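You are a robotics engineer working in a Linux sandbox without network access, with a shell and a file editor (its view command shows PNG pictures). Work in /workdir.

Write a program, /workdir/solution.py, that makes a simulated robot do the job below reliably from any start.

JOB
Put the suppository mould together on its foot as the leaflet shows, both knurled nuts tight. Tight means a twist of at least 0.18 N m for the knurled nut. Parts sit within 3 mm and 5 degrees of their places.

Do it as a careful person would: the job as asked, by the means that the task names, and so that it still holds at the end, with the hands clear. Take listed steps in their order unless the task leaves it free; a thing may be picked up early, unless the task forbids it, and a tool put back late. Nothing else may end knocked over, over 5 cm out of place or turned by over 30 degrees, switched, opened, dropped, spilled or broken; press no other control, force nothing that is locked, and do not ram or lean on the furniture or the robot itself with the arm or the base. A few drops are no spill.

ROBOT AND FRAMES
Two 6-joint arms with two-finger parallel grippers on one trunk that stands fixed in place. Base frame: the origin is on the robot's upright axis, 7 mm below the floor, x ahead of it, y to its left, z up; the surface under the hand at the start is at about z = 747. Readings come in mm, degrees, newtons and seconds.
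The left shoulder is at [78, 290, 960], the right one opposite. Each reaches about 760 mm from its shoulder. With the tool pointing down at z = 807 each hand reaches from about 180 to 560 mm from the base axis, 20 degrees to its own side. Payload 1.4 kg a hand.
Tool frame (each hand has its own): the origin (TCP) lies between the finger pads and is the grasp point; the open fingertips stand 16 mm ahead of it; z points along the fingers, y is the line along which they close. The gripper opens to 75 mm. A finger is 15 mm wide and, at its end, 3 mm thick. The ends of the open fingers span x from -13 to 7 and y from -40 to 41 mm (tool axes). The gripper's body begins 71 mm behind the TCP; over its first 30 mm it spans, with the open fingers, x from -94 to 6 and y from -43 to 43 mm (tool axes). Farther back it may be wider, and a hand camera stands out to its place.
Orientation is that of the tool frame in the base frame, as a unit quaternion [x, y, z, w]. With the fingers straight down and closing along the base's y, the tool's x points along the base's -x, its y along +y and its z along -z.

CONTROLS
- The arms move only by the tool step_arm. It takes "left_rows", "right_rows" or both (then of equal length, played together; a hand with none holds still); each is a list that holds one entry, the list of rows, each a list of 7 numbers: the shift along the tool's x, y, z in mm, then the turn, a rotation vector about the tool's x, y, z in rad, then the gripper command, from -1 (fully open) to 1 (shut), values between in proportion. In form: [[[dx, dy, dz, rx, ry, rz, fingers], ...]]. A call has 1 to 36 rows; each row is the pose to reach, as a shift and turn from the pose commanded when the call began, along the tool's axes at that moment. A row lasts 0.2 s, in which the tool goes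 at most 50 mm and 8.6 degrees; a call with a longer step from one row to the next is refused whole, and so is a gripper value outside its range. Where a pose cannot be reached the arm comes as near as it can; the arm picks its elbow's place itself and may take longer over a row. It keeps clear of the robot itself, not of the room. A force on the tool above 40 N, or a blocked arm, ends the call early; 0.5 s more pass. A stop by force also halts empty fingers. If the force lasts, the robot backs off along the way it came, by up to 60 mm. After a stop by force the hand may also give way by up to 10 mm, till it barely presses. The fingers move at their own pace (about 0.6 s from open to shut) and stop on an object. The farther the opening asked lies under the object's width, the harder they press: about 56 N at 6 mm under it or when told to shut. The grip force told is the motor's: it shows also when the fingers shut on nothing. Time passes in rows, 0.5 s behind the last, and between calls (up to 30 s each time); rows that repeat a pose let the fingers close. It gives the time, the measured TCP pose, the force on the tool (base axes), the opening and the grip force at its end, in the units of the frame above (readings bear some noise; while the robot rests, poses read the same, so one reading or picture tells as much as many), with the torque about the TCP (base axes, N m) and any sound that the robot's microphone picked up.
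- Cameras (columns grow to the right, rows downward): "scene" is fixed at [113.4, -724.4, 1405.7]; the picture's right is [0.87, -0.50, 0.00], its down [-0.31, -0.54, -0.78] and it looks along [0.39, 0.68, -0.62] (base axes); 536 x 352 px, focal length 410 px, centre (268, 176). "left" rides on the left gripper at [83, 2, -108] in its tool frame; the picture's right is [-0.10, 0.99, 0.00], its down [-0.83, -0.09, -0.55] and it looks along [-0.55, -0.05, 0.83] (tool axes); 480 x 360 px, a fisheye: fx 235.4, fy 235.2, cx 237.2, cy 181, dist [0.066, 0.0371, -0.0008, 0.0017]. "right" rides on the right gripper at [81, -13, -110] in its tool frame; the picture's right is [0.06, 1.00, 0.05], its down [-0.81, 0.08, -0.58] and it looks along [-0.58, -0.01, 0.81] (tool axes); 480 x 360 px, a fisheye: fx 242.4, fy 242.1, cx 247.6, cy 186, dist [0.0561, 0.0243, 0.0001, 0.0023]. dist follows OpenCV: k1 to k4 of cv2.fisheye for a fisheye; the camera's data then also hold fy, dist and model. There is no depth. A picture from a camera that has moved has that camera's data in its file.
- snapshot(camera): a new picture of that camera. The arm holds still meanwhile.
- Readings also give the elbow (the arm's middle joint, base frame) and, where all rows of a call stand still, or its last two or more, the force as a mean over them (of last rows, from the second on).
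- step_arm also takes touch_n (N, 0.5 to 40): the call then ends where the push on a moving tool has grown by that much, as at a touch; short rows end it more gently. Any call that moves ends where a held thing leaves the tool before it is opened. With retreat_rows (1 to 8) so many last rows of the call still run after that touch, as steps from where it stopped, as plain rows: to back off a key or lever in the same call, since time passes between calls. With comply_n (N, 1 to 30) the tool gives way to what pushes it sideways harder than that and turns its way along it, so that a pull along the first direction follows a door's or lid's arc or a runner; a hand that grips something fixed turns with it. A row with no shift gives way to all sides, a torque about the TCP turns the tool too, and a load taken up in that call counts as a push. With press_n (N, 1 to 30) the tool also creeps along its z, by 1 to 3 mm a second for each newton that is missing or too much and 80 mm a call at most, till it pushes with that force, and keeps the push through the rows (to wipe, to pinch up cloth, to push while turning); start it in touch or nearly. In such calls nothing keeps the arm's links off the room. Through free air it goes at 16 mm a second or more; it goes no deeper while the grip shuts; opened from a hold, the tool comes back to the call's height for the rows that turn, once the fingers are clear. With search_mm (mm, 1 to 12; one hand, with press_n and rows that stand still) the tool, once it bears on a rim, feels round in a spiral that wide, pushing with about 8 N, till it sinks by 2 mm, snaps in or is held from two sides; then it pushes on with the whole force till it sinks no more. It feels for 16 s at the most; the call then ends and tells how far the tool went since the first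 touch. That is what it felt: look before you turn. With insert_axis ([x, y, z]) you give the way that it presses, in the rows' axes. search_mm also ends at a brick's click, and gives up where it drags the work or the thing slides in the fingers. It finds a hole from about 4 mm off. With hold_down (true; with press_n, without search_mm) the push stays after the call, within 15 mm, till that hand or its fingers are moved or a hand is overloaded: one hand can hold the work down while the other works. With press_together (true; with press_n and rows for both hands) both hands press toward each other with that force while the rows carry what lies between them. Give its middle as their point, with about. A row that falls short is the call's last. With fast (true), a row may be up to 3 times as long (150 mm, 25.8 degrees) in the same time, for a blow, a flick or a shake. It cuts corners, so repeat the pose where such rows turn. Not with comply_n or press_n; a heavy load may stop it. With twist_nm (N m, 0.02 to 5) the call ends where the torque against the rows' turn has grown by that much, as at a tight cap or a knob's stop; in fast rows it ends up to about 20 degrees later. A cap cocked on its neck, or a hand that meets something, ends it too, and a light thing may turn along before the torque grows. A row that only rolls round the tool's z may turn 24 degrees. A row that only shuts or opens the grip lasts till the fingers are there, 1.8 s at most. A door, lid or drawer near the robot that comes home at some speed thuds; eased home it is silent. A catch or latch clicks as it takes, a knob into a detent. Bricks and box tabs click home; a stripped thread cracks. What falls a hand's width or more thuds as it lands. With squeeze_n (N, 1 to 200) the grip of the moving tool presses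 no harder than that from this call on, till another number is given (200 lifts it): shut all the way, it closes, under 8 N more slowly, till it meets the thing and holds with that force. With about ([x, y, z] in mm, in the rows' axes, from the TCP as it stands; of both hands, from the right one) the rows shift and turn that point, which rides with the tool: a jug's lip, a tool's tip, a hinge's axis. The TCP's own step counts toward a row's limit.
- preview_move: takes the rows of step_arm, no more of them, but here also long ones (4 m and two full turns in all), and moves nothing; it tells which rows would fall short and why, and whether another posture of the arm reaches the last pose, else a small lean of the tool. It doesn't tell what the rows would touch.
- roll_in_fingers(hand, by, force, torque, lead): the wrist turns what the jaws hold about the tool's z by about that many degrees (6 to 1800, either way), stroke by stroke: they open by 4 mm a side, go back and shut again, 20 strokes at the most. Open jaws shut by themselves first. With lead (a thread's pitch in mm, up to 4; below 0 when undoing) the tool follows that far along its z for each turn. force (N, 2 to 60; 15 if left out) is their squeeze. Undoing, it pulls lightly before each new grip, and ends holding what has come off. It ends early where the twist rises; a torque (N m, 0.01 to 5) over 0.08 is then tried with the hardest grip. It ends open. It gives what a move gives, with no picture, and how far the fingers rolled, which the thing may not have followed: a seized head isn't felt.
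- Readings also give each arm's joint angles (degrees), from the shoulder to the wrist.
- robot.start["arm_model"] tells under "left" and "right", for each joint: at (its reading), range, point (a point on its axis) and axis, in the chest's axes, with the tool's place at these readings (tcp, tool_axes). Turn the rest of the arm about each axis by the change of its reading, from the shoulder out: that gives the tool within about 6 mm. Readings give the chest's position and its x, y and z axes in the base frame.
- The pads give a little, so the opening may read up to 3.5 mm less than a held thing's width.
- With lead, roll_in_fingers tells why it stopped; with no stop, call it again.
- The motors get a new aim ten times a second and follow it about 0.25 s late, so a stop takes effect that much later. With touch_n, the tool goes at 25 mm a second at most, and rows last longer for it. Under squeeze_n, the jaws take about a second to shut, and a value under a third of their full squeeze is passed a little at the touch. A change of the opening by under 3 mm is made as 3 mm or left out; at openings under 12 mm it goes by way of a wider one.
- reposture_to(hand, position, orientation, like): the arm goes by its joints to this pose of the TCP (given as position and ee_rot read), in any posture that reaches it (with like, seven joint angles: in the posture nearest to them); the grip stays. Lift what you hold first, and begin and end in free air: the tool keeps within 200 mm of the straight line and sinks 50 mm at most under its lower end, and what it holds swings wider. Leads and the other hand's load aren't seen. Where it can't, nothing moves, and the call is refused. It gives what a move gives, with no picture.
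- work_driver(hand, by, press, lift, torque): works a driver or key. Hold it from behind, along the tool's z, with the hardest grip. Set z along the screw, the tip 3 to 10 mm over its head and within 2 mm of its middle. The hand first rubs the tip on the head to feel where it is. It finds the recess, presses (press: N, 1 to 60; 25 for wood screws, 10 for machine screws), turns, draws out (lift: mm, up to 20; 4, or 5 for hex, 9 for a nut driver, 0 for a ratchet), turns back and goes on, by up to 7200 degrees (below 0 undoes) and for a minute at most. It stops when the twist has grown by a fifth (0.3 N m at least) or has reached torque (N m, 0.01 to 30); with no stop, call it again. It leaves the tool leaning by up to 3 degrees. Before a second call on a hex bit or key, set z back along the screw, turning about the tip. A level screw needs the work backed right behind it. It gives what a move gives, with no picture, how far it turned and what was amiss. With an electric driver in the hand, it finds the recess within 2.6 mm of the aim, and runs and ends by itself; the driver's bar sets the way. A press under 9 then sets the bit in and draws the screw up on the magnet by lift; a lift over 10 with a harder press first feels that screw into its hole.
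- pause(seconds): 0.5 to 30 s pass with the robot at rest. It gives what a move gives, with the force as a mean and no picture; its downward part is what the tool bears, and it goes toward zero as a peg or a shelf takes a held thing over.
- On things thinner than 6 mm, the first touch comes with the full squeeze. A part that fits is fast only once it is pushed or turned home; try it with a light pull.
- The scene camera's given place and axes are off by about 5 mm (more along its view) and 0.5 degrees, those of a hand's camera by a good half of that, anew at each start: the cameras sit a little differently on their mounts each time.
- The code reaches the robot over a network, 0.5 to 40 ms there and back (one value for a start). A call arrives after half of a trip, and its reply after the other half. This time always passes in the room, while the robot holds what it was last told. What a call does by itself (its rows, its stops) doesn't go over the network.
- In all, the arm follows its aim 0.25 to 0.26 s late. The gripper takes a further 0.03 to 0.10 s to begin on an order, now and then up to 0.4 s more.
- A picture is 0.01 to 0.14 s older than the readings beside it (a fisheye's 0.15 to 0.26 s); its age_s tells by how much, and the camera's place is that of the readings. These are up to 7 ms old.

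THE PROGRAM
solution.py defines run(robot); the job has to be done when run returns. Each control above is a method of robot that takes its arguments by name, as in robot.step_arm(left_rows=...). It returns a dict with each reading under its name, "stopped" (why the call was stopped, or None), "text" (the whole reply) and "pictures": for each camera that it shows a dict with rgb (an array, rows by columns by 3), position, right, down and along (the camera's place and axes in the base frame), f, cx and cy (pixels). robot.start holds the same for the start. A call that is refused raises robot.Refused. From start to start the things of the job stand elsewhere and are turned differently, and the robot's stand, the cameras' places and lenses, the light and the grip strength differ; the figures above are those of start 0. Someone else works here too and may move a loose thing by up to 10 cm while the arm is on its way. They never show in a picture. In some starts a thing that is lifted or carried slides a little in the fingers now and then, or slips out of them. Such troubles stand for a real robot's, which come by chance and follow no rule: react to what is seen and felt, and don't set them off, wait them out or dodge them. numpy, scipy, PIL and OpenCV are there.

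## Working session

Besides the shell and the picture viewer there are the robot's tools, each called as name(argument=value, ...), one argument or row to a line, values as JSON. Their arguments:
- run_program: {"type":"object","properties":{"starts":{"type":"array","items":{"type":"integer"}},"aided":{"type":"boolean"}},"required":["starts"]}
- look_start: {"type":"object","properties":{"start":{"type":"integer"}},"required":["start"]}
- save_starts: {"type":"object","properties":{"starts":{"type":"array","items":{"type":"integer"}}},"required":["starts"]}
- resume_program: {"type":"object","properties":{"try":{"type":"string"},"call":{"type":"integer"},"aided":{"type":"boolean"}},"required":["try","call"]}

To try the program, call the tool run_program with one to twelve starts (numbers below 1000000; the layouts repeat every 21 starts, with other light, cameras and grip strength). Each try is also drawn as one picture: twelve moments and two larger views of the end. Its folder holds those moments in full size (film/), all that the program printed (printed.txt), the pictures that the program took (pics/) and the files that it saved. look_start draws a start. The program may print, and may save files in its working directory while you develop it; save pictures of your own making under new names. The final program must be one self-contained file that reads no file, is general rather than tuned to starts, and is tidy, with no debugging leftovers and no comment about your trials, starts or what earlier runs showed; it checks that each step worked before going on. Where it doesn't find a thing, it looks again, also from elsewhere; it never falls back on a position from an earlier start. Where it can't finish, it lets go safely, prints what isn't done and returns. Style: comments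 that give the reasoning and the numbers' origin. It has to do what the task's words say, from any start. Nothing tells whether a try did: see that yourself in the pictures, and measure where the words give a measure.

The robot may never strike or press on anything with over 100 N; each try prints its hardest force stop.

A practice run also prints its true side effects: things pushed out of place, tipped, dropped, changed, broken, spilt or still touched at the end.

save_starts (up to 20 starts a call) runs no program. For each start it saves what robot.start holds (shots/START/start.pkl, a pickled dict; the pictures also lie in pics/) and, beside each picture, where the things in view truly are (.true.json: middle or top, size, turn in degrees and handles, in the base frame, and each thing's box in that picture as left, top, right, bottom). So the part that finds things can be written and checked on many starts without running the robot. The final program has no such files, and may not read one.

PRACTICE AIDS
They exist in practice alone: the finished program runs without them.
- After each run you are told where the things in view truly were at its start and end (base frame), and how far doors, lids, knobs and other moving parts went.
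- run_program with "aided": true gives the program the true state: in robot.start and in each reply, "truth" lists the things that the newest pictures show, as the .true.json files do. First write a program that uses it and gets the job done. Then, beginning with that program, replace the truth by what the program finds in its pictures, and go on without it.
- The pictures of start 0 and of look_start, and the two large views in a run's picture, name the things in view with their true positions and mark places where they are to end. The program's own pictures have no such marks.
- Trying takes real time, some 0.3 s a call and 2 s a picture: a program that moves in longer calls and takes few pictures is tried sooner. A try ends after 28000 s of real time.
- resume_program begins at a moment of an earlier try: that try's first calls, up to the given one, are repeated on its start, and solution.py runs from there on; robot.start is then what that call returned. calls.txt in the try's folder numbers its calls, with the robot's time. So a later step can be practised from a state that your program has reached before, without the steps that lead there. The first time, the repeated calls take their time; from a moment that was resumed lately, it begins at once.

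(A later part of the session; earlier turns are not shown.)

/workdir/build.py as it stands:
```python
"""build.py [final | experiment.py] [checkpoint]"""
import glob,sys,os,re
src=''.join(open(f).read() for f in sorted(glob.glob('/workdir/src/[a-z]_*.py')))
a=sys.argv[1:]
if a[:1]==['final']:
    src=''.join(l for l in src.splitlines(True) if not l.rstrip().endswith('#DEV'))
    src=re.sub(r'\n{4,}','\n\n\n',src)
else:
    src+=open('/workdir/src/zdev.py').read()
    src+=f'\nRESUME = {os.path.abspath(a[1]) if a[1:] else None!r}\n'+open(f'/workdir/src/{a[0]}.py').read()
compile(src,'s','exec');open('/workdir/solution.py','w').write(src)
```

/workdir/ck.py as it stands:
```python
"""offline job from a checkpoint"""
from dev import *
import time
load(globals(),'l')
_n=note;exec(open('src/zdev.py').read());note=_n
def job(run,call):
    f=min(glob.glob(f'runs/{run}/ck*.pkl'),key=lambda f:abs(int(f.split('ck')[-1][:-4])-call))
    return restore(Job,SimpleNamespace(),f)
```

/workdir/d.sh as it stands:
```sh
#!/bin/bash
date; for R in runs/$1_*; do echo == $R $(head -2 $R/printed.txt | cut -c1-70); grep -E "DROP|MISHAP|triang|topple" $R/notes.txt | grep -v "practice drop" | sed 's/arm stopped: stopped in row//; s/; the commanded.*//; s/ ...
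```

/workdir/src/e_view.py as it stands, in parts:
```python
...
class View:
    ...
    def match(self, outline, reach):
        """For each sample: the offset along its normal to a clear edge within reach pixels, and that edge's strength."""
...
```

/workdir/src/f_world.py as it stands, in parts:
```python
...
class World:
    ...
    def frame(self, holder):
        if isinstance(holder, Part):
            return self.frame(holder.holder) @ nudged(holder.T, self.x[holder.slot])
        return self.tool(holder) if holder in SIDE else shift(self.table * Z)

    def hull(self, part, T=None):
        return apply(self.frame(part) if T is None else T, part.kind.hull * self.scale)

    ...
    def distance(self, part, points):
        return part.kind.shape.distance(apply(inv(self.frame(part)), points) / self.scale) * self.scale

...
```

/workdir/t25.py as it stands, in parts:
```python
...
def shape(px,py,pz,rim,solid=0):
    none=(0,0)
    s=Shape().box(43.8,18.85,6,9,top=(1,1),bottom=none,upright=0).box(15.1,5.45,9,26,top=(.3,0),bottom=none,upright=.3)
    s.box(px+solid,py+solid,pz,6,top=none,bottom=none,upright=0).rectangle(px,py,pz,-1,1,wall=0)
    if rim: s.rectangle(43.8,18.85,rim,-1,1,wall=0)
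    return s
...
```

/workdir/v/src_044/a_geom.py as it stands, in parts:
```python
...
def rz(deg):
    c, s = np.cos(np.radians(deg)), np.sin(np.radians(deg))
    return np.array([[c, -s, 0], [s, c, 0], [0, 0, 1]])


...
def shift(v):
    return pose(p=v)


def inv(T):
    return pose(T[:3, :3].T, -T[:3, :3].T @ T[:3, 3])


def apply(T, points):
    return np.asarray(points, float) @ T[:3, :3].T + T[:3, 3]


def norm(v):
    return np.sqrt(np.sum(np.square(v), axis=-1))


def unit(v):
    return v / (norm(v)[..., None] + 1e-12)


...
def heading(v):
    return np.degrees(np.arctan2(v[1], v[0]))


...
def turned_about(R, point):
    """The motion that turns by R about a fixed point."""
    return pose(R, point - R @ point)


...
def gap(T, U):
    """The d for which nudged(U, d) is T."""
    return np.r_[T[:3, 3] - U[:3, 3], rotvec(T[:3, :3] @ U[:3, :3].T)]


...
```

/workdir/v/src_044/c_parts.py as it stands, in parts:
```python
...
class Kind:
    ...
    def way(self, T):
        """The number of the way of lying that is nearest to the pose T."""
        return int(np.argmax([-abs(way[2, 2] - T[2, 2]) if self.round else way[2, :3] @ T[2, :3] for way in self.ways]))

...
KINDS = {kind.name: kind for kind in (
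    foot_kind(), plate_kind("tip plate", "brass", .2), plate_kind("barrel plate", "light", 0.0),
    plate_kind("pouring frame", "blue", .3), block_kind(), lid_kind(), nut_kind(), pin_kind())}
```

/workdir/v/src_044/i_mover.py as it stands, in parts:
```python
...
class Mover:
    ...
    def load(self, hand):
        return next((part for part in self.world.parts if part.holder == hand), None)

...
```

View /workdir/v/m.png

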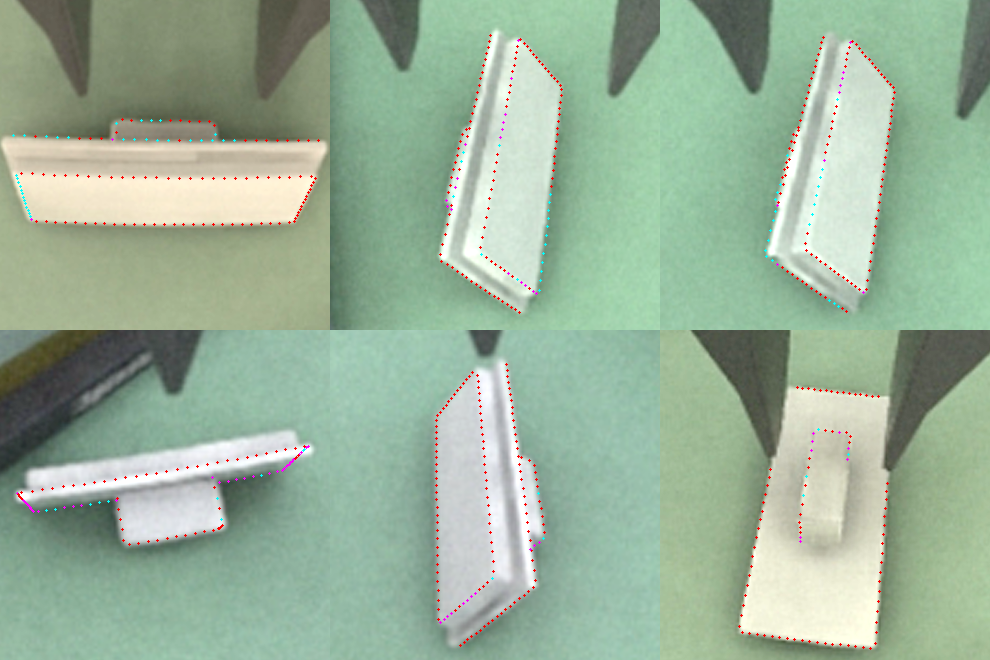

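```bash
cd /workdir && export OMP_NUM_THREADS=1 OPENBLAS_NUM_THREADS=1 && sed -n 1,32p src/a_geom.py && sed -n 84,160p src/a_geom.py && cat src/g_arms.py && (timeout 540 python3 dry2.py 1 2>&1 | tail -24 | cut -c1-140)
```

```text
"""Puts the suppository mould together: three plates, two guide pins, two knurled nuts and the lid.

The arms' readings are millimetres and degrees off, so everything is measured with the hand cameras:
models of the parts are laid on the edges in each picture, and one filter keeps the parts' poses
together with the arms' errors. The foot is first drawn to where a hand can stand upright over both
studs. Each step then goes by where the parts are now, so one that is moved, slides in the fingers
or falls is found again and taken anew.
"""
import functools
import heapq
import itertools
from types import SimpleNamespace

import cv2
import numpy as np
from scipy import ndimage
from scipy.linalg import block_diag
from scipy.spatial.transform import Rotation

# ----------------------------------------------------------------------------------------------
# Poses (4 x 4 matrices, mm and degrees) and the arms' kinematics
# ----------------------------------------------------------------------------------------------

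X, Y, Z = np.eye(3)
DOWN = np.diag([-1.0, 1.0, -1.0])       # fingers straight down, closing along the base's y
SIDE = {"left": 1.0, "right": -1.0}


def rot(vector):
    return Rotation.from_rotvec(vector).as_matrix()




def heading(v):
    return np.degrees(np.arctan2(v[1], v[0]))


def wrap(deg, period=360.0):
    return (deg + period / 2) % period - period / 2


def turned_about(R, point):
    """The motion that turns by R about a fixed point."""
    return pose(R, point - R @ point)


def nudged(T, d):
    """T shifted by d[:3] and turned about its own origin by the rotation vector d[3:] (outer axes)."""
    return pose(rot(d[3:]) @ T[:3, :3], T[:3, 3] + d[:3])


def gap(T, U):
    """The d for which nudged(U, d) is T."""
    return np.r_[T[:3, 3] - U[:3, 3], rotvec(T[:3, :3] @ U[:3, :3].T)]


def aligned(a, b):
    """The smallest rotation that takes direction a to direction b."""
    return rot(unit(np.cross(a, b)) * np.radians(angle_between(a, b)))


# The links as robot.start["arm_model"] gives them. The last two axes meet, which makes the
# inverse kinematics closed-form. Angles here are those of the right arm; the left one is mirrored.
SHOULDER = {hand: np.array([60.0, 300.0 * side, 960.0]) for hand, side in SIDE.items()}
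SHOULDER_OUT, UPPER_ARM, FOREARM, FOREARM_BEND, WRIST = 20.0, 264.0, 252.2, 103.76, 74.0
WRIST_TO_TCP = np.array([44.0, 0.0, 166.3])


def forward(hand, q):
    pitch = 90 - q[1] - q[2] - q[3]
    rises = np.radians([90 - q[1], FOREARM_BEND - q[1] - q[2], pitch])
    links = np.array([UPPER_ARM, FOREARM, WRIST])
    wrist = SHOULDER[hand] + rz(q[0]) @ [SHOULDER_OUT + links @ np.cos(rises), 0, links @ np.sin(rises)]
    R = rz(q[0]) @ ry(-90 - pitch) @ DOWN @ rx(q[4] - 90) @ rz(q[5])
    return pose(R, wrist + R @ WRIST_TO_TCP)


def joints(hand, T):
    """The six joint angles for a tool pose, elbow up; None beyond the arm's length."""
    wrist = T[:3, 3] - T[:3, :3] @ WRIST_TO_TCP - SHOULDER[hand]
    swing = heading(wrist)
    x, _, z = (rz(-swing) @ T[:3, :3]).T
    pitch = np.arctan2(z[0], -z[2]) - np.pi / 2
    c, s = np.cos(pitch), np.sin(pitch)
    roll = np.arctan2(x[1] * (c * z[0] + s * z[2]) - z[1] * (c * x[0] + s * x[2]), s * x[0] - c * x[2])
    out, up = np.hypot(wrist[0], wrist[1]) - SHOULDER_OUT - WRIST * c, wrist[2] - WRIST * s
    span = np.hypot(out, up)
    cosine = (UPPER_ARM ** 2 + span ** 2 - FOREARM ** 2) / (2 * UPPER_ARM * span)
    if abs(cosine) > 1:
        return None
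    rise = np.arctan2(up, out) + np.arccos(cosine)
    fall = np.arctan2(up - UPPER_ARM * np.sin(rise), out - UPPER_ARM * np.cos(rise))
    rise, fall, pitch, roll, side = np.degrees([rise, fall, pitch, roll, np.arcsin(min(max(z[1], -1), 1))])
    return np.array([swing, 90 - rise, FOREARM_BEND - 90 + rise - fall, 90 - FOREARM_BEND + fall - pitch,
                     90 - side, roll])


def reading(reply, hand):
    """The tool's pose as the motors tell it."""
    return pose(Rotation.from_quat(reply[hand + "_ee_rot"]).as_matrix(), reply[hand + "_position"])




# ----------------------------------------------------------------------------------------------
# Driving the arms, in joint angles as the motors read them
# ----------------------------------------------------------------------------------------------

# A few degrees inside the joints' ranges, and short of a straight elbow.
LOWEST, HIGHEST = np.array([-100, -20, 30, -84, 12, -113]), np.array([100, 112, 158, 84, 168, 113])
STIFFNESS = np.array([80, 80, 80, 10, 10, 10])      # N m/rad, from the force readings against the lag
FRICTION = np.array([.3, 1, .5, .55, .5, .5])       # degrees that a command may differ before the joint follows


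class Mishap(Exception):
    """A step did not go as planned. The job looks again and goes on from what it finds."""


def leeway(q):
    return -np.inf if q is None else np.minimum(q - LOWEST, HIGHEST - q).min()


def lead(hand, q, force):
    """How far the command has to lie beyond the joints for the tool to exert this force."""
    T = forward(hand, q)
    metres_per_rad = np.degrees([forward(hand, q + d)[:3, 3] - T[:3, 3] for d in np.eye(6) / 1000])
    return np.degrees(metres_per_rad @ force / STIFFNESS)


def shaken(a, b, size=2.0, rows=6, fade=18):
    """From a to b in so many rows, with a shake that then fades out. Friction alone would leave the
    tool up to a centimetre off its command; after this it is within about half a millimetre."""
    i = np.arange(rows + fade + 1)
    swing = size * ramp(i, rows + fade, rows) * np.cos(2 * np.pi * i / 3)
    return b + np.outer(ramp(i, rows, 0), a - b) + np.outer(swing, FRICTION * [1, 1, -1, 1, 1, 1])


def eased(a, b):
    """A move between two postures that starts and ends gently."""
    t = np.linspace(0, 1, 4 + int(norm(b - a) / 4))[1:]
    return a + np.outer(t * t * (3 - 2 * t), b - a)


class Arms:
    """Rows count from the pose last commanded, which no reading tells, so it is kept here as aim."""

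    def __init__(self, robot):
        self.robot, self.reply = robot, robot.start
        self.aim = {hand: self.q(hand) for hand in SIDE}
        self.aim_known = {hand: False for hand in SIDE}
        self.opening = {hand: FULLY_OPEN for hand in SIDE}

    def q(self, hand):
        return joints(hand, reading(self.reply, hand))

    def state(self):
        return {hand: SimpleNamespace(q=self.q(hand), opening=self.reply[hand + "_opening"]) for hand in SIDE}

    def steps(self, hand, a, b, pace):
        """The way from a to b in steps that step_arm takes (50 mm, 8.6 degrees; more in fast rows)."""
        d = gap(forward(hand, b), forward(hand, a)) / pace
        if norm(d[:3]) < 48 and norm(d[3:]) < np.radians(8.3) and abs(b - a).max() < 9 * pace:
            return [b]
        return self.steps(hand, a, (a + b) / 2, pace) + self.steps(hand, (a + b) / 2, b, pace)

    def play(self, hand, path, **options):
        """Commands these postures one after the other. Gives the reason if the robot stops early."""
        path = np.vstack([self.aim[hand], np.clip(path, LOWEST - 3.5, HIGHEST + 3.5)])
        path = [q for a, b in zip(path, path[1:]) for q in self.steps(hand, a, b, 1 + options.get("fast", 0))]
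        fingers = float(1 - 2 * self.opening[hand] / FULLY_OPEN)
        for first in range(0, len(path), 36):
            chunk, back = path[first:first + 36], inv(forward(hand, self.aim[hand]))
            rows = [gap(back @ forward(hand, q), np.eye(4)).tolist() + [fingers] for q in chunk]
            self.reply = self.robot.step_arm(**{hand + "_rows": [rows]}, **options)
            if self.arrived(hand, chunk[-1]):
                continue
            return self.reply["stopped"]
        return None

    def arrived(self, hand, q):
        """After a stop the robot's command is about where the tool stands."""
        if self.reply["stopped"]:
            q, self.aim_known[hand] = self.q(hand), False
        self.aim[hand] = q
        return not self.reply["stopped"]

    def reposture(self, hand, q):
        """The one absolute move, which also makes the aim known."""
        T, mirror = forward(hand, q), -SIDE[hand]
        like = [mirror * q[0], q[1], 0, q[2], q[3], 90 + mirror * (q[4] - 90), mirror * q[5]]
        self.reply = self.robot.reposture_to(hand=hand, position=T[:3, 3].tolist(), like=[float(a) for a in like],
                                             orientation=Rotation.from_matrix(T[:3, :3]).as_quat().tolist())
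        self.aim_known[hand] = self.arrived(hand, q)
1 0 24s Rgui Rnut f f f f t t t t T b !moved[629. 210.] Rbar !slip[292. -91.] Rbar B Rpou P Rgui G Rgui G N N L
1 1 43s Rgui Rlid f f f f f !moved[ 361. -213.] f T !slip[ 564. -103.] Rnut b b b b b b b Rbar B P Rgui G Rgui G Rnut N Rnut N L
1 2 45s Rgui !moved[ 474. -255.] Rlid f f f f f f f f f Rtip T Rbar B p p p P G Rgui G N Rnut N L
1 3 36s Rlid f f Rnut f f f f f Rtip T !slip[501.  19.] b !moved[571. -34.] Rbar B P Rgui G Rgui G N N L
1 4 24s Rpou f f f f f f t Rtip T B P !slip[429. 154.] Rgui G !moved[ 419. -197.] Rgui G N Rnut N Rlid L
1 5 33s Rlid Rbar f f f f f f f Rtip T B !slip[478. 112.] !moved[400.  75.] Rpou P Rgui G Rgui G N N L
1 6 21s !slip[ 473. -380.] Rgui f f f f !moved[ 675. -382.] t t T Rbar B Rpou P Rgui G Rgui G N N L
1 7 34s !slip[ 499. -134.] Rnut Rlid f f f f f f f T B P Rgui !moved[527. 313.] Rgui G Rgui G N Rnut N L
1 8 15s f f f f T B p p Rpou P !moved[ 578. -254.] Rgui G Rgui G N N L
1 9 33s Rpou f f Rnut f f f f Rtip T !slip[563.  76.] !moved[578. 154.] b Rbar B P Rgui G Rgui G N Rnut N L
1 10 25s !slip[347. 201.] Rpou f f f f f f f f T b b b Rbar B P Rgui !moved[ 361. -208.] G Rgui G N Rnut N Rlid L
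1 11 13s f f f f !moved[ 452. -614.] T B Rpou P G Rgui G !slip[ 292. -292.] N N L
1 12 32s !moved[ 604. -363.] Rgui !slip[ 431. -120.] Rnut f f f f f T B Rpou P G G N Rnut N L
1 13 18s Rgui f f Rlid f T B !slip[540. -88.] P !moved[235.  -0.] Rgui G Rgui G N N L
1 14 40s Rnut f !slip[ 449. -110.] Rgui f f f f f t t t T !moved[302. 170.] Rbar B P G Rgui G N N L
1 15 2s T !slip[569. -85.] B P Rgui G Rgui !moved[ 428. -186.] G N Rnut N L
1 16 49s Rlid f f f f f f Rnut f f !moved[ 585. -287.] T B !slip[578. 215.] P G Rgui G N N L
1 17 20s !slip[ 436. -209.] Rnut f f f t t t T B P Rgui G Rgui !moved[379. 164.] G N N L
1 18 21s Rtip f f f f f f T B Rpou P G !moved[300.  97.] !slip[322. 115.] Rgui G N Rnut N L
```

```bash
cd /workdir && python3 build.py x0 && cp -r src v/src_049; df -h /workdir | tail -1
```

```text
/dev/vda        252G   13G   69G  15% /
```

run_program(
  starts=[87,88,89,90,91,92,93,94,95,96],
)

```text
start 87: the program ran to its end; ended at 2120 s after 709 calls; force stops 0; side effects: none; picture: runs/049_start87/film.png
truly, at the start (base frame, mm): tip plate middle [581.0, -332.0, 749.0], turned -10.0 degrees; barrel plate middle [397.0, 227.0, 751.0], turned 131.0 degrees; pouring frame middle [543.0, 275.0, 747.0], turned -74.0 degrees; guide pin middle [572.0, 132.0, 748.0], turned -18.0 degrees; guide pin middle [391.0, 76.0, 748.0], turned 85.0 degrees; dust lid middle [402.0, -150.0, 754.0], turned -25.0 degrees; knurled nut middle [469.0, -256.0, 756.0], turned -59.0 degrees; knurled nut middle [403.0, -99.0, 756.0], turned 115.0 degrees; pin block middle [464.0, 65.0, 785.0], turned 91.0 degrees; mould foot middle [606.0, -40.0, 774.0], turned -119.0 degrees
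truly, at the end (base frame, mm): tip plate middle [417.0, -188.0, 765.0], turned 61.0 degrees; barrel plate middle [418.0, -187.0, 780.0], turned -119.0 degrees; pouring frame middle [418.0, -187.0, 794.0], turned 61.0 degrees; guide pin middle [444.0, -142.0, 787.0], turned 45.0 degrees; guide pin middle [392.0, -233.0, 787.0], turned -14.0 degrees; dust lid middle [417.0, -187.0, 806.0], turned -119.0 degrees; knurled nut middle [381.0, -254.0, 813.0], turned 10.0 degrees; knurled nut middle [455.0, -122.0, 813.0], turned 72.0 degrees; mould foot middle [418.0, -188.0, 774.0], turned -119.0 degrees
The mould is together and both nuts are tight.
2587 1

start 88: the program ran to its end; ended at 2139 s after 738 calls; force stops 0; side effects: none; picture: runs/049_start88/film.png
truly, at the start (base frame, mm): tip plate middle [353.0, 313.0, 749.0], turned -13.0 degrees; barrel plate middle [657.0, -100.0, 751.0], turned 76.0 degrees; pouring frame middle [568.0, 332.0, 747.0], turned -25.0 degrees; guide pin middle [457.0, -174.0, 748.0], turned 108.0 degrees; guide pin middle [331.0, 113.0, 748.0], turned 102.0 degrees; dust lid middle [489.0, -255.0, 755.0], turned -17.0 degrees; knurled nut middle [431.0, -75.0, 756.0], turned -172.0 degrees; knurled nut middle [518.0, -175.0, 756.0], turned 158.0 degrees; pin block middle [439.0, 86.0, 785.0], turned 104.0 degrees; mould foot middle [550.0, 93.0, 774.0], turned -90.0 degrees
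truly, at the end (base frame, mm): tip plate middle [478.0, 270.0, 765.0], turned 74.0 degrees; barrel plate middle [477.0, 269.0, 780.0], turned -106.0 degrees; pouring frame middle [477.0, 269.0, 794.0], turned 74.0 degrees; guide pin middle [492.0, 319.0, 787.0], turned 29.0 degrees; guide pin middle [463.0, 220.0, 787.0], turned 53.0 degrees; dust lid middle [477.0, 270.0, 805.0], turned 74.0 degrees; knurled nut middle [457.0, 198.0, 812.0], turned 111.0 degrees; knurled nut middle [498.0, 341.0, 812.0], turned -35.0 degrees; mould foot middle [478.0, 269.0, 774.0], turned -106.0 degrees; pin block middle [439.0, 86.0, 785.0], turned 104.0 degrees
The mould is together and both nuts are tight.
2522 1

start 89: the program ran to its end; ended at 2016 s after 688 calls; force stops 0; side effects: none; picture: runs/049_start89/film.png
truly, at the start (base frame, mm): tip plate middle [374.0, -188.0, 739.0], turned -170.0 degrees; barrel plate middle [429.0, 267.0, 741.0], turned -88.0 degrees; pouring frame middle [596.0, 181.0, 737.0], turned 94.0 degrees; guide pin middle [348.0, 37.0, 739.0], turned 101.0 degrees; guide pin middle [427.0, -269.0, 739.0], turned 8.0 degrees; dust lid middle [576.0, -303.0, 745.0], turned 112.0 degrees; knurled nut middle [398.0, -38.0, 747.0], turned 133.0 degrees; knurled nut middle [393.0, -111.0, 747.0], turned 148.0 degrees; pin block middle [466.0, -10.0, 778.0], turned 111.0 degrees; mould foot middle [600.0, -100.0, 767.0], turned -71.0 degrees
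truly, at the end (base frame, mm): tip plate middle [465.0, -211.0, 757.0], turned -93.0 degrees; barrel plate middle [465.0, -211.0, 773.0], turned -93.0 degrees; pouring frame middle [465.0, -211.0, 787.0], turned 87.0 degrees; guide pin middle [467.0, -155.0, 780.0], turned 41.0 degrees; guide pin middle [462.0, -266.0, 780.0], turned 75.0 degrees; dust lid middle [465.0, -210.0, 800.0], turned 87.0 degrees; knurled nut middle [469.0, -131.0, 807.0], turned 43.0 degrees; knurled nut middle [461.0, -291.0, 807.0], turned 95.0 degrees; mould foot middle [465.0, -211.0, 767.0], turned -93.0 degrees
The mould is together and both nuts are tight.
2353 0

start 90: the program ran to its end; ended at 1862 s after 653 calls; force stops 0; side effects: none; picture: runs/049_start90/film.png
truly, at the start (base frame, mm): tip plate middle [604.0, 127.0, 751.0], turned 103.0 degrees; barrel plate middle [608.0, -360.0, 753.0], turned 100.0 degrees; pouring frame middle [411.0, 212.0, 750.0], turned -27.0 degrees; guide pin middle [469.0, -138.0, 751.0], turned -162.0 degrees; guide pin middle [435.0, -276.0, 751.0], turned -170.0 degrees; dust lid middle [381.0, -120.0, 757.0], turned 93.0 degrees; knurled nut middle [380.0, -247.0, 759.0], turned -30.0 degrees; knurled nut middle [448.0, -412.0, 759.0], turned -151.0 degrees; pin block middle [443.0, -31.0, 761.0], turned -70.0 degrees; mould foot middle [570.0, -134.0, 777.0], turned -121.0 degrees
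truly, at the end (base frame, mm): tip plate middle [457.0, -249.0, 768.0], turned 75.0 degrees; barrel plate middle [457.0, -249.0, 783.0], turned -104.0 degrees; pouring frame middle [457.0, -249.0, 797.0], turned 76.0 degrees; guide pin middle [471.0, -199.0, 790.0], turned 29.0 degrees; guide pin middle [444.0, -299.0, 790.0], turned 180.0 degrees; dust lid middle [457.0, -249.0, 808.0], turned 76.0 degrees; knurled nut middle [476.0, -176.0, 815.0], turned 168.0 degrees; knurled nut middle [438.0, -321.0, 815.0], turned 142.0 degrees; mould foot middle [457.0, -249.0, 777.0], turned -105.0 degrees
The mould is together and both nuts are tight.
2316 0

start 91: the program ran to its end; ended at 2133 s after 731 calls; force stops 0; side effects: none; picture: runs/049_start91/film.png
truly, at the start (base frame, mm): tip plate middle [428.0, -321.0, 755.0], turned -167.0 degrees; barrel plate middle [402.0, 257.0, 757.0], turned -103.0 degrees; pouring frame middle [569.0, 304.0, 753.0], turned 122.0 degrees; guide pin middle [315.0, -61.0, 754.0], turned -46.0 degrees; guide pin middle [527.0, 225.0, 754.0], turned -134.0 degrees; dust lid middle [427.0, -246.0, 760.0], turned 169.0 degrees; knurled nut middle [601.0, -238.0, 762.0], turned 93.0 degrees; knurled nut middle [459.0, -101.0, 762.0], turned 151.0 degrees; pin block middle [495.0, 85.0, 770.0], turned -111.0 degrees; mould foot middle [569.0, 5.0, 781.0], turned -107.0 degrees
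truly, at the end (base frame, mm): tip plate middle [370.0, -116.0, 771.0], turned -148.0 degrees; barrel plate middle [370.0, -115.0, 787.0], turned -148.0 degrees; pouring frame middle [370.0, -116.0, 801.0], turned -148.0 degrees; guide pin middle [415.0, -87.0, 794.0], turned 12.0 degrees; guide pin middle [324.0, -144.0, 794.0], turned -33.0 degrees; dust lid middle [370.0, -115.0, 813.0], turned -148.0 degrees; knurled nut middle [305.0, -157.0, 820.0], turned 29.0 degrees; knurled nut middle [436.0, -75.0, 820.0], turned -60.0 degrees; mould foot middle [370.0, -116.0, 781.0], turned -148.0 degrees
The mould is together and both nuts are tight.
2554 3

start 92: the program ran to its end; ended at 1662 s after 588 calls; force stops 0; side effects: none; picture: runs/049_start92/film.png
truly, at the start (base frame, mm): tip plate middle [475.0, 134.0, 740.0], turned 178.0 degrees; barrel plate middle [581.0, -443.0, 742.0], turned -63.0 degrees; pouring frame middle [654.0, 65.0, 738.0], turned -89.0 degrees; guide pin middle [325.0, -26.0, 739.0], turned 133.0 degrees; guide pin middle [608.0, -287.0, 739.0], turned -67.0 degrees; dust lid middle [331.0, -315.0, 746.0], turned 158.0 degrees; knurled nut middle [399.0, -152.0, 748.0], turned 31.0 degrees; knurled nut middle [321.0, -81.0, 748.0], turned 129.0 degrees; pin block middle [411.0, 31.0, 750.0], turned -44.0 degrees; mould foot middle [522.0, -133.0, 768.0], turned -104.0 degrees
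truly, at the end (base frame, mm): tip plate middle [450.0, -177.0, 758.0], turned -92.0 degrees; barrel plate middle [451.0, -177.0, 775.0], turned 89.0 degrees; pouring frame middle [451.0, -177.0, 789.0], turned -91.0 degrees; guide pin middle [452.0, -120.0, 782.0], turned 30.0 degrees; guide pin middle [449.0, -234.0, 782.0], turned 25.0 degrees; dust lid middle [452.0, -176.0, 802.0], turned -91.0 degrees; knurled nut middle [448.0, -259.0, 810.0], turned 21.0 degrees; knurled nut middle [453.0, -94.0, 810.0], turned 15.0 degrees; mould foot middle [451.0, -177.0, 768.0], turned -92.0 degrees
The mould is together and both nuts are tight.
2082 0

start 93: the program ran to its end; ended at 2107 s after 711 calls; force stops 0; side effects: none; picture: runs/049_start93/film.png
truly, at the start (base frame, mm): tip plate middle [431.0, -291.0, 747.0], turned -161.0 degrees; barrel plate middle [513.0, 179.0, 749.0], turned -25.0 degrees; pouring frame middle [566.0, 315.0, 745.0], turned -126.0 degrees; guide pin middle [444.0, -7.0, 746.0], turned -164.0 degrees; guide pin middle [334.0, 75.0, 746.0], turned 19.0 degrees; dust lid middle [595.0, -312.0, 753.0], turned 53.0 degrees; knurled nut middle [440.0, -121.0, 755.0], turned 177.0 degrees; knurled nut middle [382.0, -57.0, 755.0], turned -124.0 degrees; pin block middle [451.0, 67.0, 757.0], turned -102.0 degrees; mould foot middle [568.0, -68.0, 775.0], turned -105.0 degrees
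truly, at the end (base frame, mm): tip plate middle [461.0, -171.0, 764.0], turned -82.0 degrees; barrel plate middle [460.0, -171.0, 781.0], turned -82.0 degrees; pouring frame middle [461.0, -171.0, 796.0], turned 98.0 degrees; guide pin middle [453.0, -116.0, 788.0], turned -35.0 degrees; guide pin middle [468.0, -227.0, 788.0], turned 83.0 degrees; dust lid middle [461.0, -171.0, 808.0], turned 98.0 degrees; knurled nut middle [450.0, -91.0, 816.0], turned -119.0 degrees; knurled nut middle [472.0, -252.0, 816.0], turned -120.0 degrees; mould foot middle [461.0, -171.0, 775.0], turned -82.0 degrees
The mould is together and both nuts are tight.
2782 0

start 94: the program ran to its end; ended at 2449 s after 864 calls; force stops 0; side effects: sm pin block was pushed out of place; picture: runs/049_start94/film.png
truly, at the start (base frame, mm): tip plate middle [365.0, 239.0, 745.0], turned 13.0 degrees; barrel plate middle [685.0, 47.0, 747.0], turned 100.0 degrees; pouring frame middle [574.0, 356.0, 743.0], turned -82.0 degrees; guide pin middle [543.0, -139.0, 745.0], turned -122.0 degrees; guide pin middle [466.0, 366.0, 745.0], turned -117.0 degrees; dust lid middle [668.0, -164.0, 751.0], turned -70.0 degrees; knurled nut middle [335.0, -61.0, 753.0], turned -62.0 degrees; knurled nut middle [590.0, -207.0, 753.0], turned -55.0 degrees; pin block middle [491.0, 42.0, 761.0], turned -79.0 degrees; mould foot middle [595.0, 11.0, 773.0], turned -82.0 degrees
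truly, at the end (base frame, mm): tip plate middle [457.0, 198.0, 763.0], turned -83.0 degrees; barrel plate middle [457.0, 199.0, 779.0], turned -83.0 degrees; pouring frame middle [457.0, 199.0, 793.0], turned 97.0 degrees; guide pin middle [465.0, 144.0, 786.0], turned 82.0 degrees; guide pin middle [451.0, 254.0, 786.0], turned -8.0 degrees; dust lid middle [458.0, 200.0, 806.0], turned 97.0 degrees; knurled nut middle [468.0, 120.0, 813.0], turned 24.0 degrees; knurled nut middle [448.0, 278.0, 813.0], turned 104.0 degrees; mould foot middle [458.0, 199.0, 773.0], turned -83.0 degrees
The mould is together and both nuts are tight.
2841 0

start 95: the program ran to its end; ended at 1650 s after 539 calls; force stops 0; side effects: none; picture: runs/049_start95/film.png
truly, at the start (base frame, mm): tip plate middle [444.0, 160.0, 744.0], turned -113.0 degrees; barrel plate middle [509.0, -525.0, 746.0], turned -34.0 degrees; pouring frame middle [570.0, 228.0, 742.0], turned 86.0 degrees; guide pin middle [369.0, 125.0, 744.0], turned -13.0 degrees; guide pin middle [603.0, 54.0, 744.0], turned 170.0 degrees; dust lid middle [483.0, -387.0, 750.0], turned 151.0 degrees; knurled nut middle [310.0, -454.0, 752.0], turned -79.0 degrees; knurled nut middle [410.0, -311.0, 752.0], turned -17.0 degrees; pin block middle [432.0, -72.0, 754.0], turned -93.0 degrees; mould foot middle [528.0, -165.0, 771.0], turned -132.0 degrees
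truly, at the end (base frame, mm): tip plate middle [431.0, -193.0, 761.0], turned -143.0 degrees; barrel plate middle [430.0, -193.0, 777.0], turned 37.0 degrees; pouring frame middle [430.0, -193.0, 791.0], turned 37.0 degrees; guide pin middle [387.0, -225.0, 784.0], turned 17.0 degrees; guide pin middle [473.0, -161.0, 784.0], turned 61.0 degrees; dust lid middle [430.0, -192.0, 802.0], turned -143.0 degrees; knurled nut middle [369.0, -240.0, 810.0], turned 34.0 degrees; knurled nut middle [492.0, -147.0, 810.0], turned -76.0 degrees; mould foot middle [431.0, -193.0, 771.0], turned -143.0 degrees
The mould is together and both nuts are tight.
2106 1

start 96: the program ran to its end; ended at 1810 s after 631 calls; force stops 0; side effects: none; picture: runs/049_start96/film.png
truly, at the start (base frame, mm): tip plate middle [353.0, 78.0, 756.0], turned -83.0 degrees; barrel plate middle [563.0, -298.0, 758.0], turned 5.0 degrees; pouring frame middle [498.0, 152.0, 754.0], turned 173.0 degrees; guide pin middle [510.0, 254.0, 755.0], turned -18.0 degrees; guide pin middle [437.0, -142.0, 755.0], turned 52.0 degrees; dust lid middle [438.0, -403.0, 762.0], turned 6.0 degrees; knurled nut middle [420.0, -179.0, 763.0], turned -170.0 degrees; knurled nut middle [344.0, -170.0, 763.0], turned -20.0 degrees; pin block middle [437.0, -3.0, 766.0], turned -79.0 degrees; mould foot middle [563.0, -134.0, 782.0], turned -90.0 degrees
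truly, at the end (base frame, mm): tip plate middle [465.0, -213.0, 773.0], turned -102.0 degrees; barrel plate middle [465.0, -213.0, 788.0], turned 78.0 degrees; pouring frame middle [465.0, -213.0, 802.0], turned 78.0 degrees; guide pin middle [454.0, -265.0, 795.0], turned 32.0 degrees; guide pin middle [477.0, -160.0, 795.0], turned 35.0 degrees; dust lid middle [465.0, -212.0, 814.0], turned 78.0 degrees; knurled nut middle [482.0, -138.0, 822.0], turned -165.0 degrees; knurled nut middle [449.0, -289.0, 822.0], turned -128.0 degrees; mould foot middle [465.0, -213.0, 782.0], turned -102.0 degrees
The mould is together and both nuts are tight.
2278 0
```

```bash
cd /workdir && ./d.sh 049 10
```

```text
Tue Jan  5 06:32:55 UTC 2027
== runs/049_start87 The mould is together and both nuts are tight. 2587 1
396 ! left 13 (left hand): the held thing left the tool
408 triangulated guide pin 0.86 [449. 87. 7.] 80.19
== runs/049_start88 The mould is together and both nuts are tight. 2522 1
46 ! pouring frame has been moved
== runs/049_start89 The mould is together and both nuts are tight. 2353 0
== runs/049_start90 The mould is together and both nuts are tight. 2316 0
== runs/049_start91 The mould is together and both nuts are tight. 2554 3
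88 ! right 15 (right hand): the held thing left the tool
258 ! barrel plate has been moved
462 ! nut has turned in the fingers
== runs/049_start92 The mould is together and both nuts are tight. 2082 0
== runs/049_start93 The mould is together and both nuts are tight. 2782 0
== runs/049_start94 The mould is together and both nuts are tight. 2841 0
== runs/049_start95 The mould is together and both nuts are tight. 2106 1
259 ! guide pin has been moved
== runs/049_start96 The mould is together and both nuts are tight. 2278 0
```

```bash
cd /workdir && export OMP_NUM_THREADS=1 OPENBLAS_NUM_THREADS=1 && R=runs/049_start94; grep -E "GONE|pull|pick|set down|seek|jolted pin|moved" $R/notes.txt | cut -c1-130 | head -40; python3 - <<'E'
import pickle,glob,numpy as np
last=None
for f in sorted(glob.glob('runs/049_start94/look*.pkl')):
    d=pickle.load(open(f,'rb'));h,T=d['parts'][4];s=(h,*(T[:3,3]/6).round())
    if s!=last: print(f[-8:-4],h,T[:3,3].round(),T[2,:3].round(1))
    last=s
E
```

```text
42 pick left tip plate 0 0 way 0
53 set down tip plate [340.    40.   741.42]
61 pull left foot [80.03  0.   41.04] [-20.    34.64   0.  ] lean 28.00 0
80   moved [-22.17  27.77  -0.  ] surprise [ 0.05 -8.15 -2.  ]
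80 pull left foot [79.97  0.   41.01] [-20.    34.64   0.  ] lean 15.00 0
96   moved [-20.87  27.25  -0.  ] surprise [ 1.55 -9.15 -2.59]
96 pull left foot [79.97  0.   41.01] [ 0. 40.  0.] lean 15.00 0
114   moved [ 0.21 39.45 -0.  ] surprise [-1.22 -8.69 -1.75]
114 pull left foot [-79.96   0.    41.01] [20.   34.64  0.  ] lean 35.99 0
130   moved [31.87 38.9   0.  ] surprise [ 0.48 -6.87 -1.05]
130 pull left foot [79.97  0.   41.01] [-34.64  20.     0.  ] lean 0.02 0
146   moved [-32.16  13.67  -0.  ] surprise [ 3.75 -5.64  1.26]
146 pull left foot [79.98  0.   41.02] [-20.    34.64   0.  ] lean 0.01 0
162   moved [-21.66  34.48  -0.  ] surprise [  5.23 -10.66  -0.78]
162 pull left foot [79.99  0.   41.02] [-34.64  20.     0.  ] lean 0.02 0
179   moved [-31.51  15.19  -0.  ] surprise [ 4.18 -7.97 -3.21]
179 pull left foot [79.99  0.   41.02] [-20.    34.64   0.  ] lean 0.03 0
198   moved [-16.81  30.03  -0.  ] surprise [ 3.32 -9.39 -2.51]
198 pull left foot [79.99  0.   41.02] [-20.    34.64   0.  ] lean 0.03 0
216   moved [-18.92  32.79  -0.  ] surprise [ 2.27 -8.78 -3.37]
216 pull left foot [-79.99   0.    41.02] [-34.64  20.     0.  ] lean 0.02 0
219   jolted pin block 0.44 1.00 [-0.79 -0.41 -0.03  0.   -0.    1.52]
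233   moved [-36.67  10.51  -0.  ] surprise [-0.55 -4.3   2.57]
233 pull left foot [-79.99   0.    41.02] [-40.   0.   0.] lean 0.03 0
248   moved [-42.11  -5.39  -0.  ] surprise [ 3.63 -1.44  3.52]
248 pick left tip plate 0 0 way 0
275 pull left barrel plate [  0.   -22.56  18.46] [-39.14  -8.27  -0.03] lean 51.96 23
291   moved [-38.57  -7.4    0.02] surprise [-13.89   1.84  -8.25]
291 pull right barrel plate [-76.91 -22.56  18.46] [-39.9   -2.76  -0.  ] lean 42.00 17
310   moved [-40.16  -3.11   0.  ] surprise [-9.35  0.5  -1.03]
310 pull left barrel plate [76.93 22.57 18.46] [ 38.37 -11.3    0.  ] lean 28.00 5
328   moved [ 38.73 -11.7   -0.  ] surprise [ 5.59 -0.65  3.79]
328 pull left barrel plate [76.94 22.57 18.46] [ 33.93 -21.18   0.01] lean 35.99 6
343   moved [ 35.23 -21.13  -0.  ] surprise [ 5.3  -3.91  3.51]
343 pull right barrel plate [-41.03 -22.57  18.46] [-26.7   29.79  -0.  ] lean 27.99 8
362   moved [-29.6   28.84   0.  ] surprise [2.51 3.01 1.58]
362 pull right barrel plate [-76.93 -22.57  18.46] [-15.99  36.67  -0.  ] lean 28.00 7
377   moved [-16.15  36.1    0.  ] surprise [-0.68  4.65  3.07]
377 pull left barrel plate [  0.   -22.57  18.46] [-5.5  39.62  0.  ] lean 28.00 11
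383   jolted pin block 0.04 0.94 [ -8.84 -17.2   -0.14  -0.01  -0.02  33.06]
0044 table [467.  42.  23.] [-0.  1.  0.]
0098 table [466.  47.  23.] [0. 1. 0.]
0164 table [465.  51.  23.] [0. 1. 0.]
0181 table [465.  52.  23.] [0. 1. 0.]
0395 table [453.  36.  23.] [0. 1. 0.]
0442 table [453.  36.  23.] [0. 1. 0.]
0460 table [453.  36.  23.] [0. 1. 0.]
0481 table [453.  36.  23.] [0. 1. 0.]
0495 table [453.  36.  23.] [0. 1. 0.]
```

View /workdir/runs/049_start94/film.png

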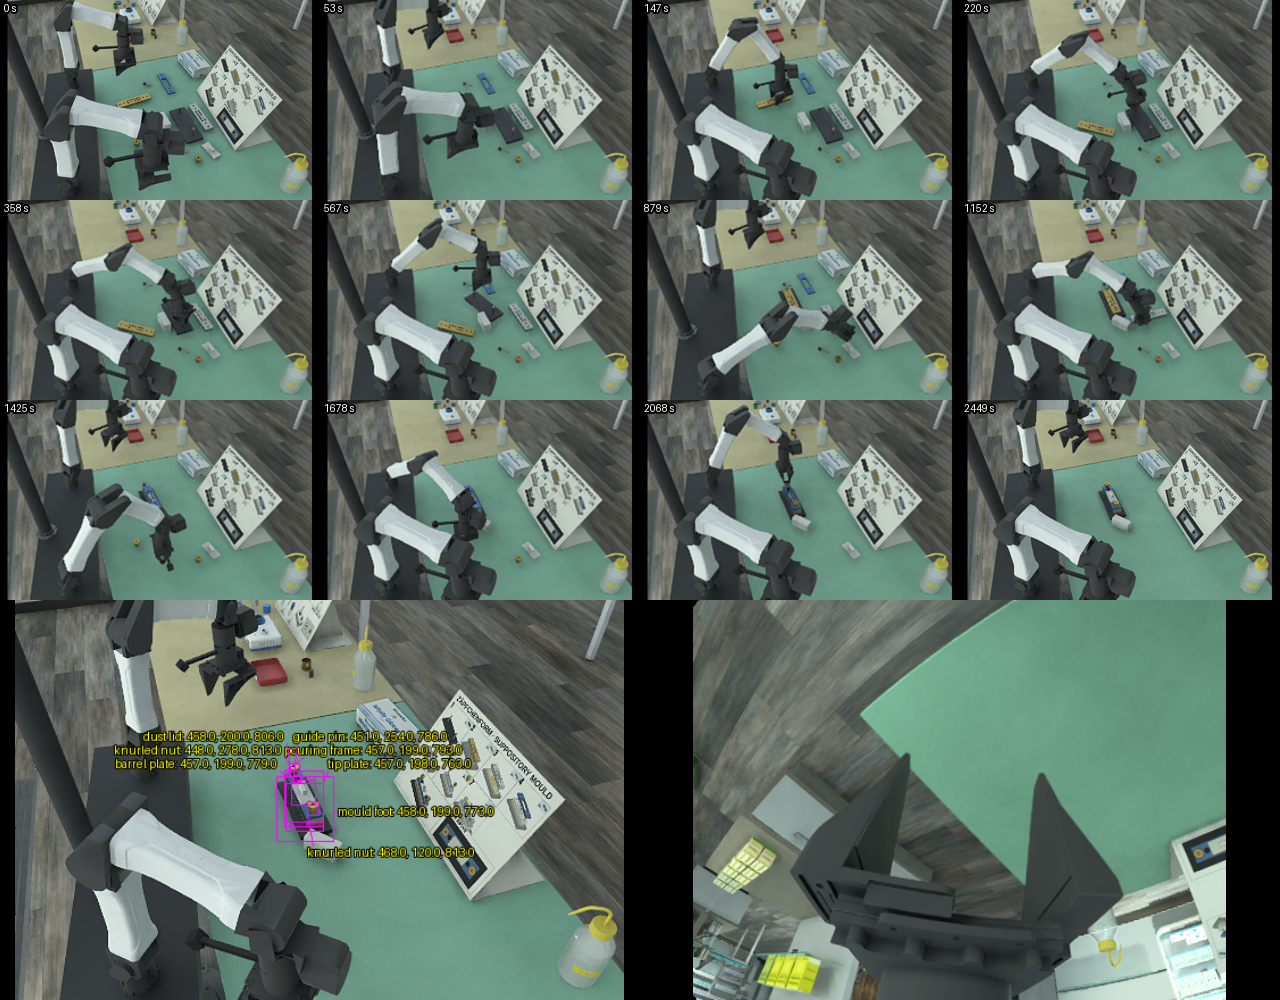

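```bash
cd /workdir && export OMP_NUM_THREADS=1 OPENBLAS_NUM_THREADS=1 && R=runs/049_start94; awk '$1>=216 && $1<=390' $R/notes.txt | grep -oE "^[0-9]+ +look . |!?pin :[0-9./]+" | tr '\n' ' ' | sed 's/  */ /g' | cut -c1-1500; echo; awk '$1>=216 && $1<=248' $R/notes.txt | grep haul; cat > t37.py <<'E'
from ck import *
ims=[]
for c in (198,216,233,248):
    j=job('049_start94',c);w=j.world;b=w.parts[4]
    print(c,'gap',w.distance(w.foot,w.hull(b)).min().round(1),w.frame(w.foot)[:2,3].round(),round(heading(w.foot.T[:3,0])))
for c in (219,233,238,248): 
    f=min(glob.glob('runs/049_start94/look*.jpg'),key=lambda f:abs(int(f[-8:-4])-c));ims.append(cv2.resize(cv2.imread(f),(480,360),interpolation=cv2.INTER_AREA))
cv2.imwrite('v/m.png',np.vstack([np.hstack(ims[:2]),np.hstack(ims[2:])]))
E
python3 t37.py
```

```text
216 look l 219 look l pin :1.00/0.5/0.3 221 look l pin :1.00/0.6/0.7 233 look l !pin :0.03/0.7/0.7 235 look l !pin :0.07/0.9/0.2 237 look l !pin :0.05/0.9/0.2 248 look l !pin :0.07/0.6/0.1 250 look l 252 look l !pin :0.39/0.1/1.0 257 look l !pin :0.01/0.2/0.4 259 look l 261 look l 266 look l 269 look l 275 look l !pin :0.00/0.5/0.0 277 look l 279 look l 291 look l !pin :0.05/0.2/0.1 296 look r 298 look r 310 look r 314 look l 316 look l !pin :0.00/0.1/0.0 328 look l 330 look l 332 look l 343 look l 348 look r 350 look r !pin :0.11/0.1/0.3 362 look r !pin :0.07/0.5/1.0 364 look r !pin :0.07/0.5/0.5 366 look r !pin :0.18/0.6/1.2 377 look r !pin :0.19/0.7/0.4 381 look l !pin :0.05/0.8/0.3 383 look l pin :0.94/0.7/4.4 

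227   haul [-6.72  3.88 -1.  ] [-6.8   3.9   1.14]
228   haul [-7.4   4.27 -1.  ] [-3.3   8.49  3.26]
229   haul [-7.73  5.12 -1.  ] [2.03 9.49 4.64]
241   haul [-5.42  0.   -1.  ] [-9.34  1.48  0.63]
242   haul [-6.35  0.15 -1.  ] [-21.07   2.01   1.03]
243   haul [-7.85  0.35 -1.  ] [-25.55   4.7    2.04]
244   haul [-9.35  0.82 -1.  ] [2.11 5.39 4.4 ]
198 gap 6.7 [502. 182.] 119
216 gap -1.1 [485. 206.] 116
233 gap -0.0 [461. 217.] 109
248 gap 0.0 [442. 213.] 99
```

View /workdir/v/m.png

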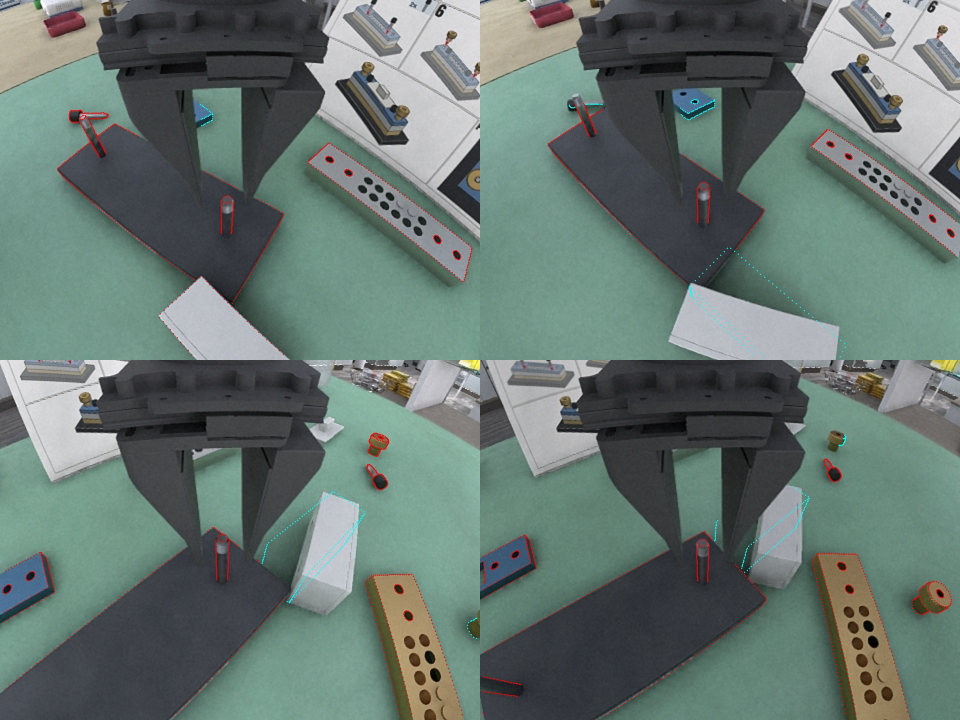

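```bash
cd /workdir && export OMP_NUM_THREADS=1 OPENBLAS_NUM_THREADS=1 && cat > t38.py <<'E'
from ck import *
import re
D=[]
for R in sorted(glob.glob('runs/04[349]_*')+glob.glob('runs/03[3-6]_*')):
    if not os.path.exists(R+'/notes.txt'): continue
    L=open(R+'/notes.txt').read().splitlines();cur=None;gs=[]
    for l in L:
        m=re.match(r'(\d+) pull (\w+) ([a-z ]+) \[(.*?)\] \[(.*?)\] lean ([\d.]+)',l)
        if m: cur=m
        if 'MISHAP' in l: cur=None
        m=re.match(r'(\d+) +moved \[(.*?)\]',l)
        if m and cur:
            try: a,b=(pickle.load(open(f'{R}/ck{c}.pkl','rb')) for c in (cur[1],m[1]))
            except OSError: continue
            i=[p['name'] for p in a['parts']].index(cur[3]);A,B=a['parts'][i]['T'],b['parts'][i]['T']
            k=KINDS[cur[3]];s=a['x'][0]
            g=[k.shape.distance(apply(inv(U)@d['parts'][4]['T'],KINDS['pin block'].hull*s)*[1,1,0]/s+5*Z).min()*s for U,d in ((A,a),(B,b))]
            D.append((cur[3],A,B,np.fromstring(cur[4],sep=' '),np.fromstring(cur[5],sep=' '),np.fromstring(m[2],sep=' '),float(cur[6])));gs.append(g[1]);cur=None
    if gs and min(gs)<8: print(R[5:],np.round(gs).astype(int))
pickle.dump(D,open('v/drags.pkl','wb'))
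def dr(k,T,point,way,f):
    spread=f*k.hull[:,0].max()
    for _ in range(4):
        r = T[:3, :3] @ point * [1, 1, 0]
        turn = (r[0] * way[1] - r[1] * way[0]) / 4 / (spread ** 2 + r @ r)
        T = shift(way / 4) @ turned_about(rz(np.degrees(turn)), T[:3, 3] + r) @ T
    return T
for foot in (1,0):
    E=[d for d in D if (d[0]=='foot')==foot]
    act=np.array([[(apply(B,p)-apply(A,p))@u for u in (unit(w),np.cross(Z,unit(w)))] for n,A,B,p,w,m,l in E])
    print(len(E),'along',np.percentile(act[:,0],[2,16,50,84,98]).round(),'across',np.percentile(act[:,1],[2,16,50,84,98]).round())
    for f in (.4,.5,.6,.7,.8,.9,1,1.1):
        e=np.array([np.degrees(gap(B,dr(KINDS[n],A,p,apply(B,p)-apply(A,p),f))[5]) for n,A,B,p,w,m,l in E])
        c=np.array([norm(apply(B,KINDS[n].hull)-apply(dr(KINDS[n],A,p,w*np.median(act[:,0])/40,f),KINDS[n].hull)).max() for n,A,B,p,w,m,l in E])
        print(f,np.percentile(abs(e),[50,90]).round(1),np.percentile(c,[50,90,98]).round())
E
sed -i '1a import os' t38.py; python3 t38.py
```

```text
034_start0 [ 19  20   5  12  13 149  94]
035_start46 [ 30  28  13  15  12   6  22 204]
035_start52 [24 13 16 21 19 15 10  1  1  2 99 40]
036_start43 [34 21 19 13  6  2 27 23]
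043_start73 [25 14 16 21 18 14  8  0  2 24 44 71 83 94 47]
044_start84 [ 21   7  16   9 143  93]
044_start85 [33 20 29 38  3  2 20 18]
049_start94 [25 15 15 36 22 21 11  7 -1  0  0 95 52 49 44 25 26 68]
049_start95 [29 16 11  6]
394 along [25. 28. 30. 33. 42.] across [-15.  -9.  -2.   3.  10.]
0.4 [5.5 8.7] [17. 25. 27.]
0.5 [4.4 6.6] [14. 20. 21.]
0.6 [3.5 4.8] [13. 16. 19.]
0.7 [2.4 3.8] [10. 16. 20.]
0.8 [1.6 3.3] [10. 16. 21.]
0.9 [1.5 3.4] [ 9. 17. 22.]
1 [1.9 3.7] [ 9. 17. 23.]
1.1 [2.3 4.3] [10. 18. 23.]
36 along [40. 45. 50. 54. 56.] across [-4. -2. -0.  1.  2.]
0.4 [12.4 18.6] [30. 42. 48.]
0.5 [ 7.9 13.4] [20. 26. 31.]
0.6 [ 5.  12.9] [12. 25. 27.]
0.7 [ 2.7 12.6] [ 8. 25. 27.]
0.8 [ 5.2 12.4] [12. 25. 27.]
0.9 [ 5.7 12.3] [13. 25. 27.]
1 [ 7.6 12.2] [17. 26. 27.]
1.1 [ 8.8 12.8] [21. 30. 31.]
```

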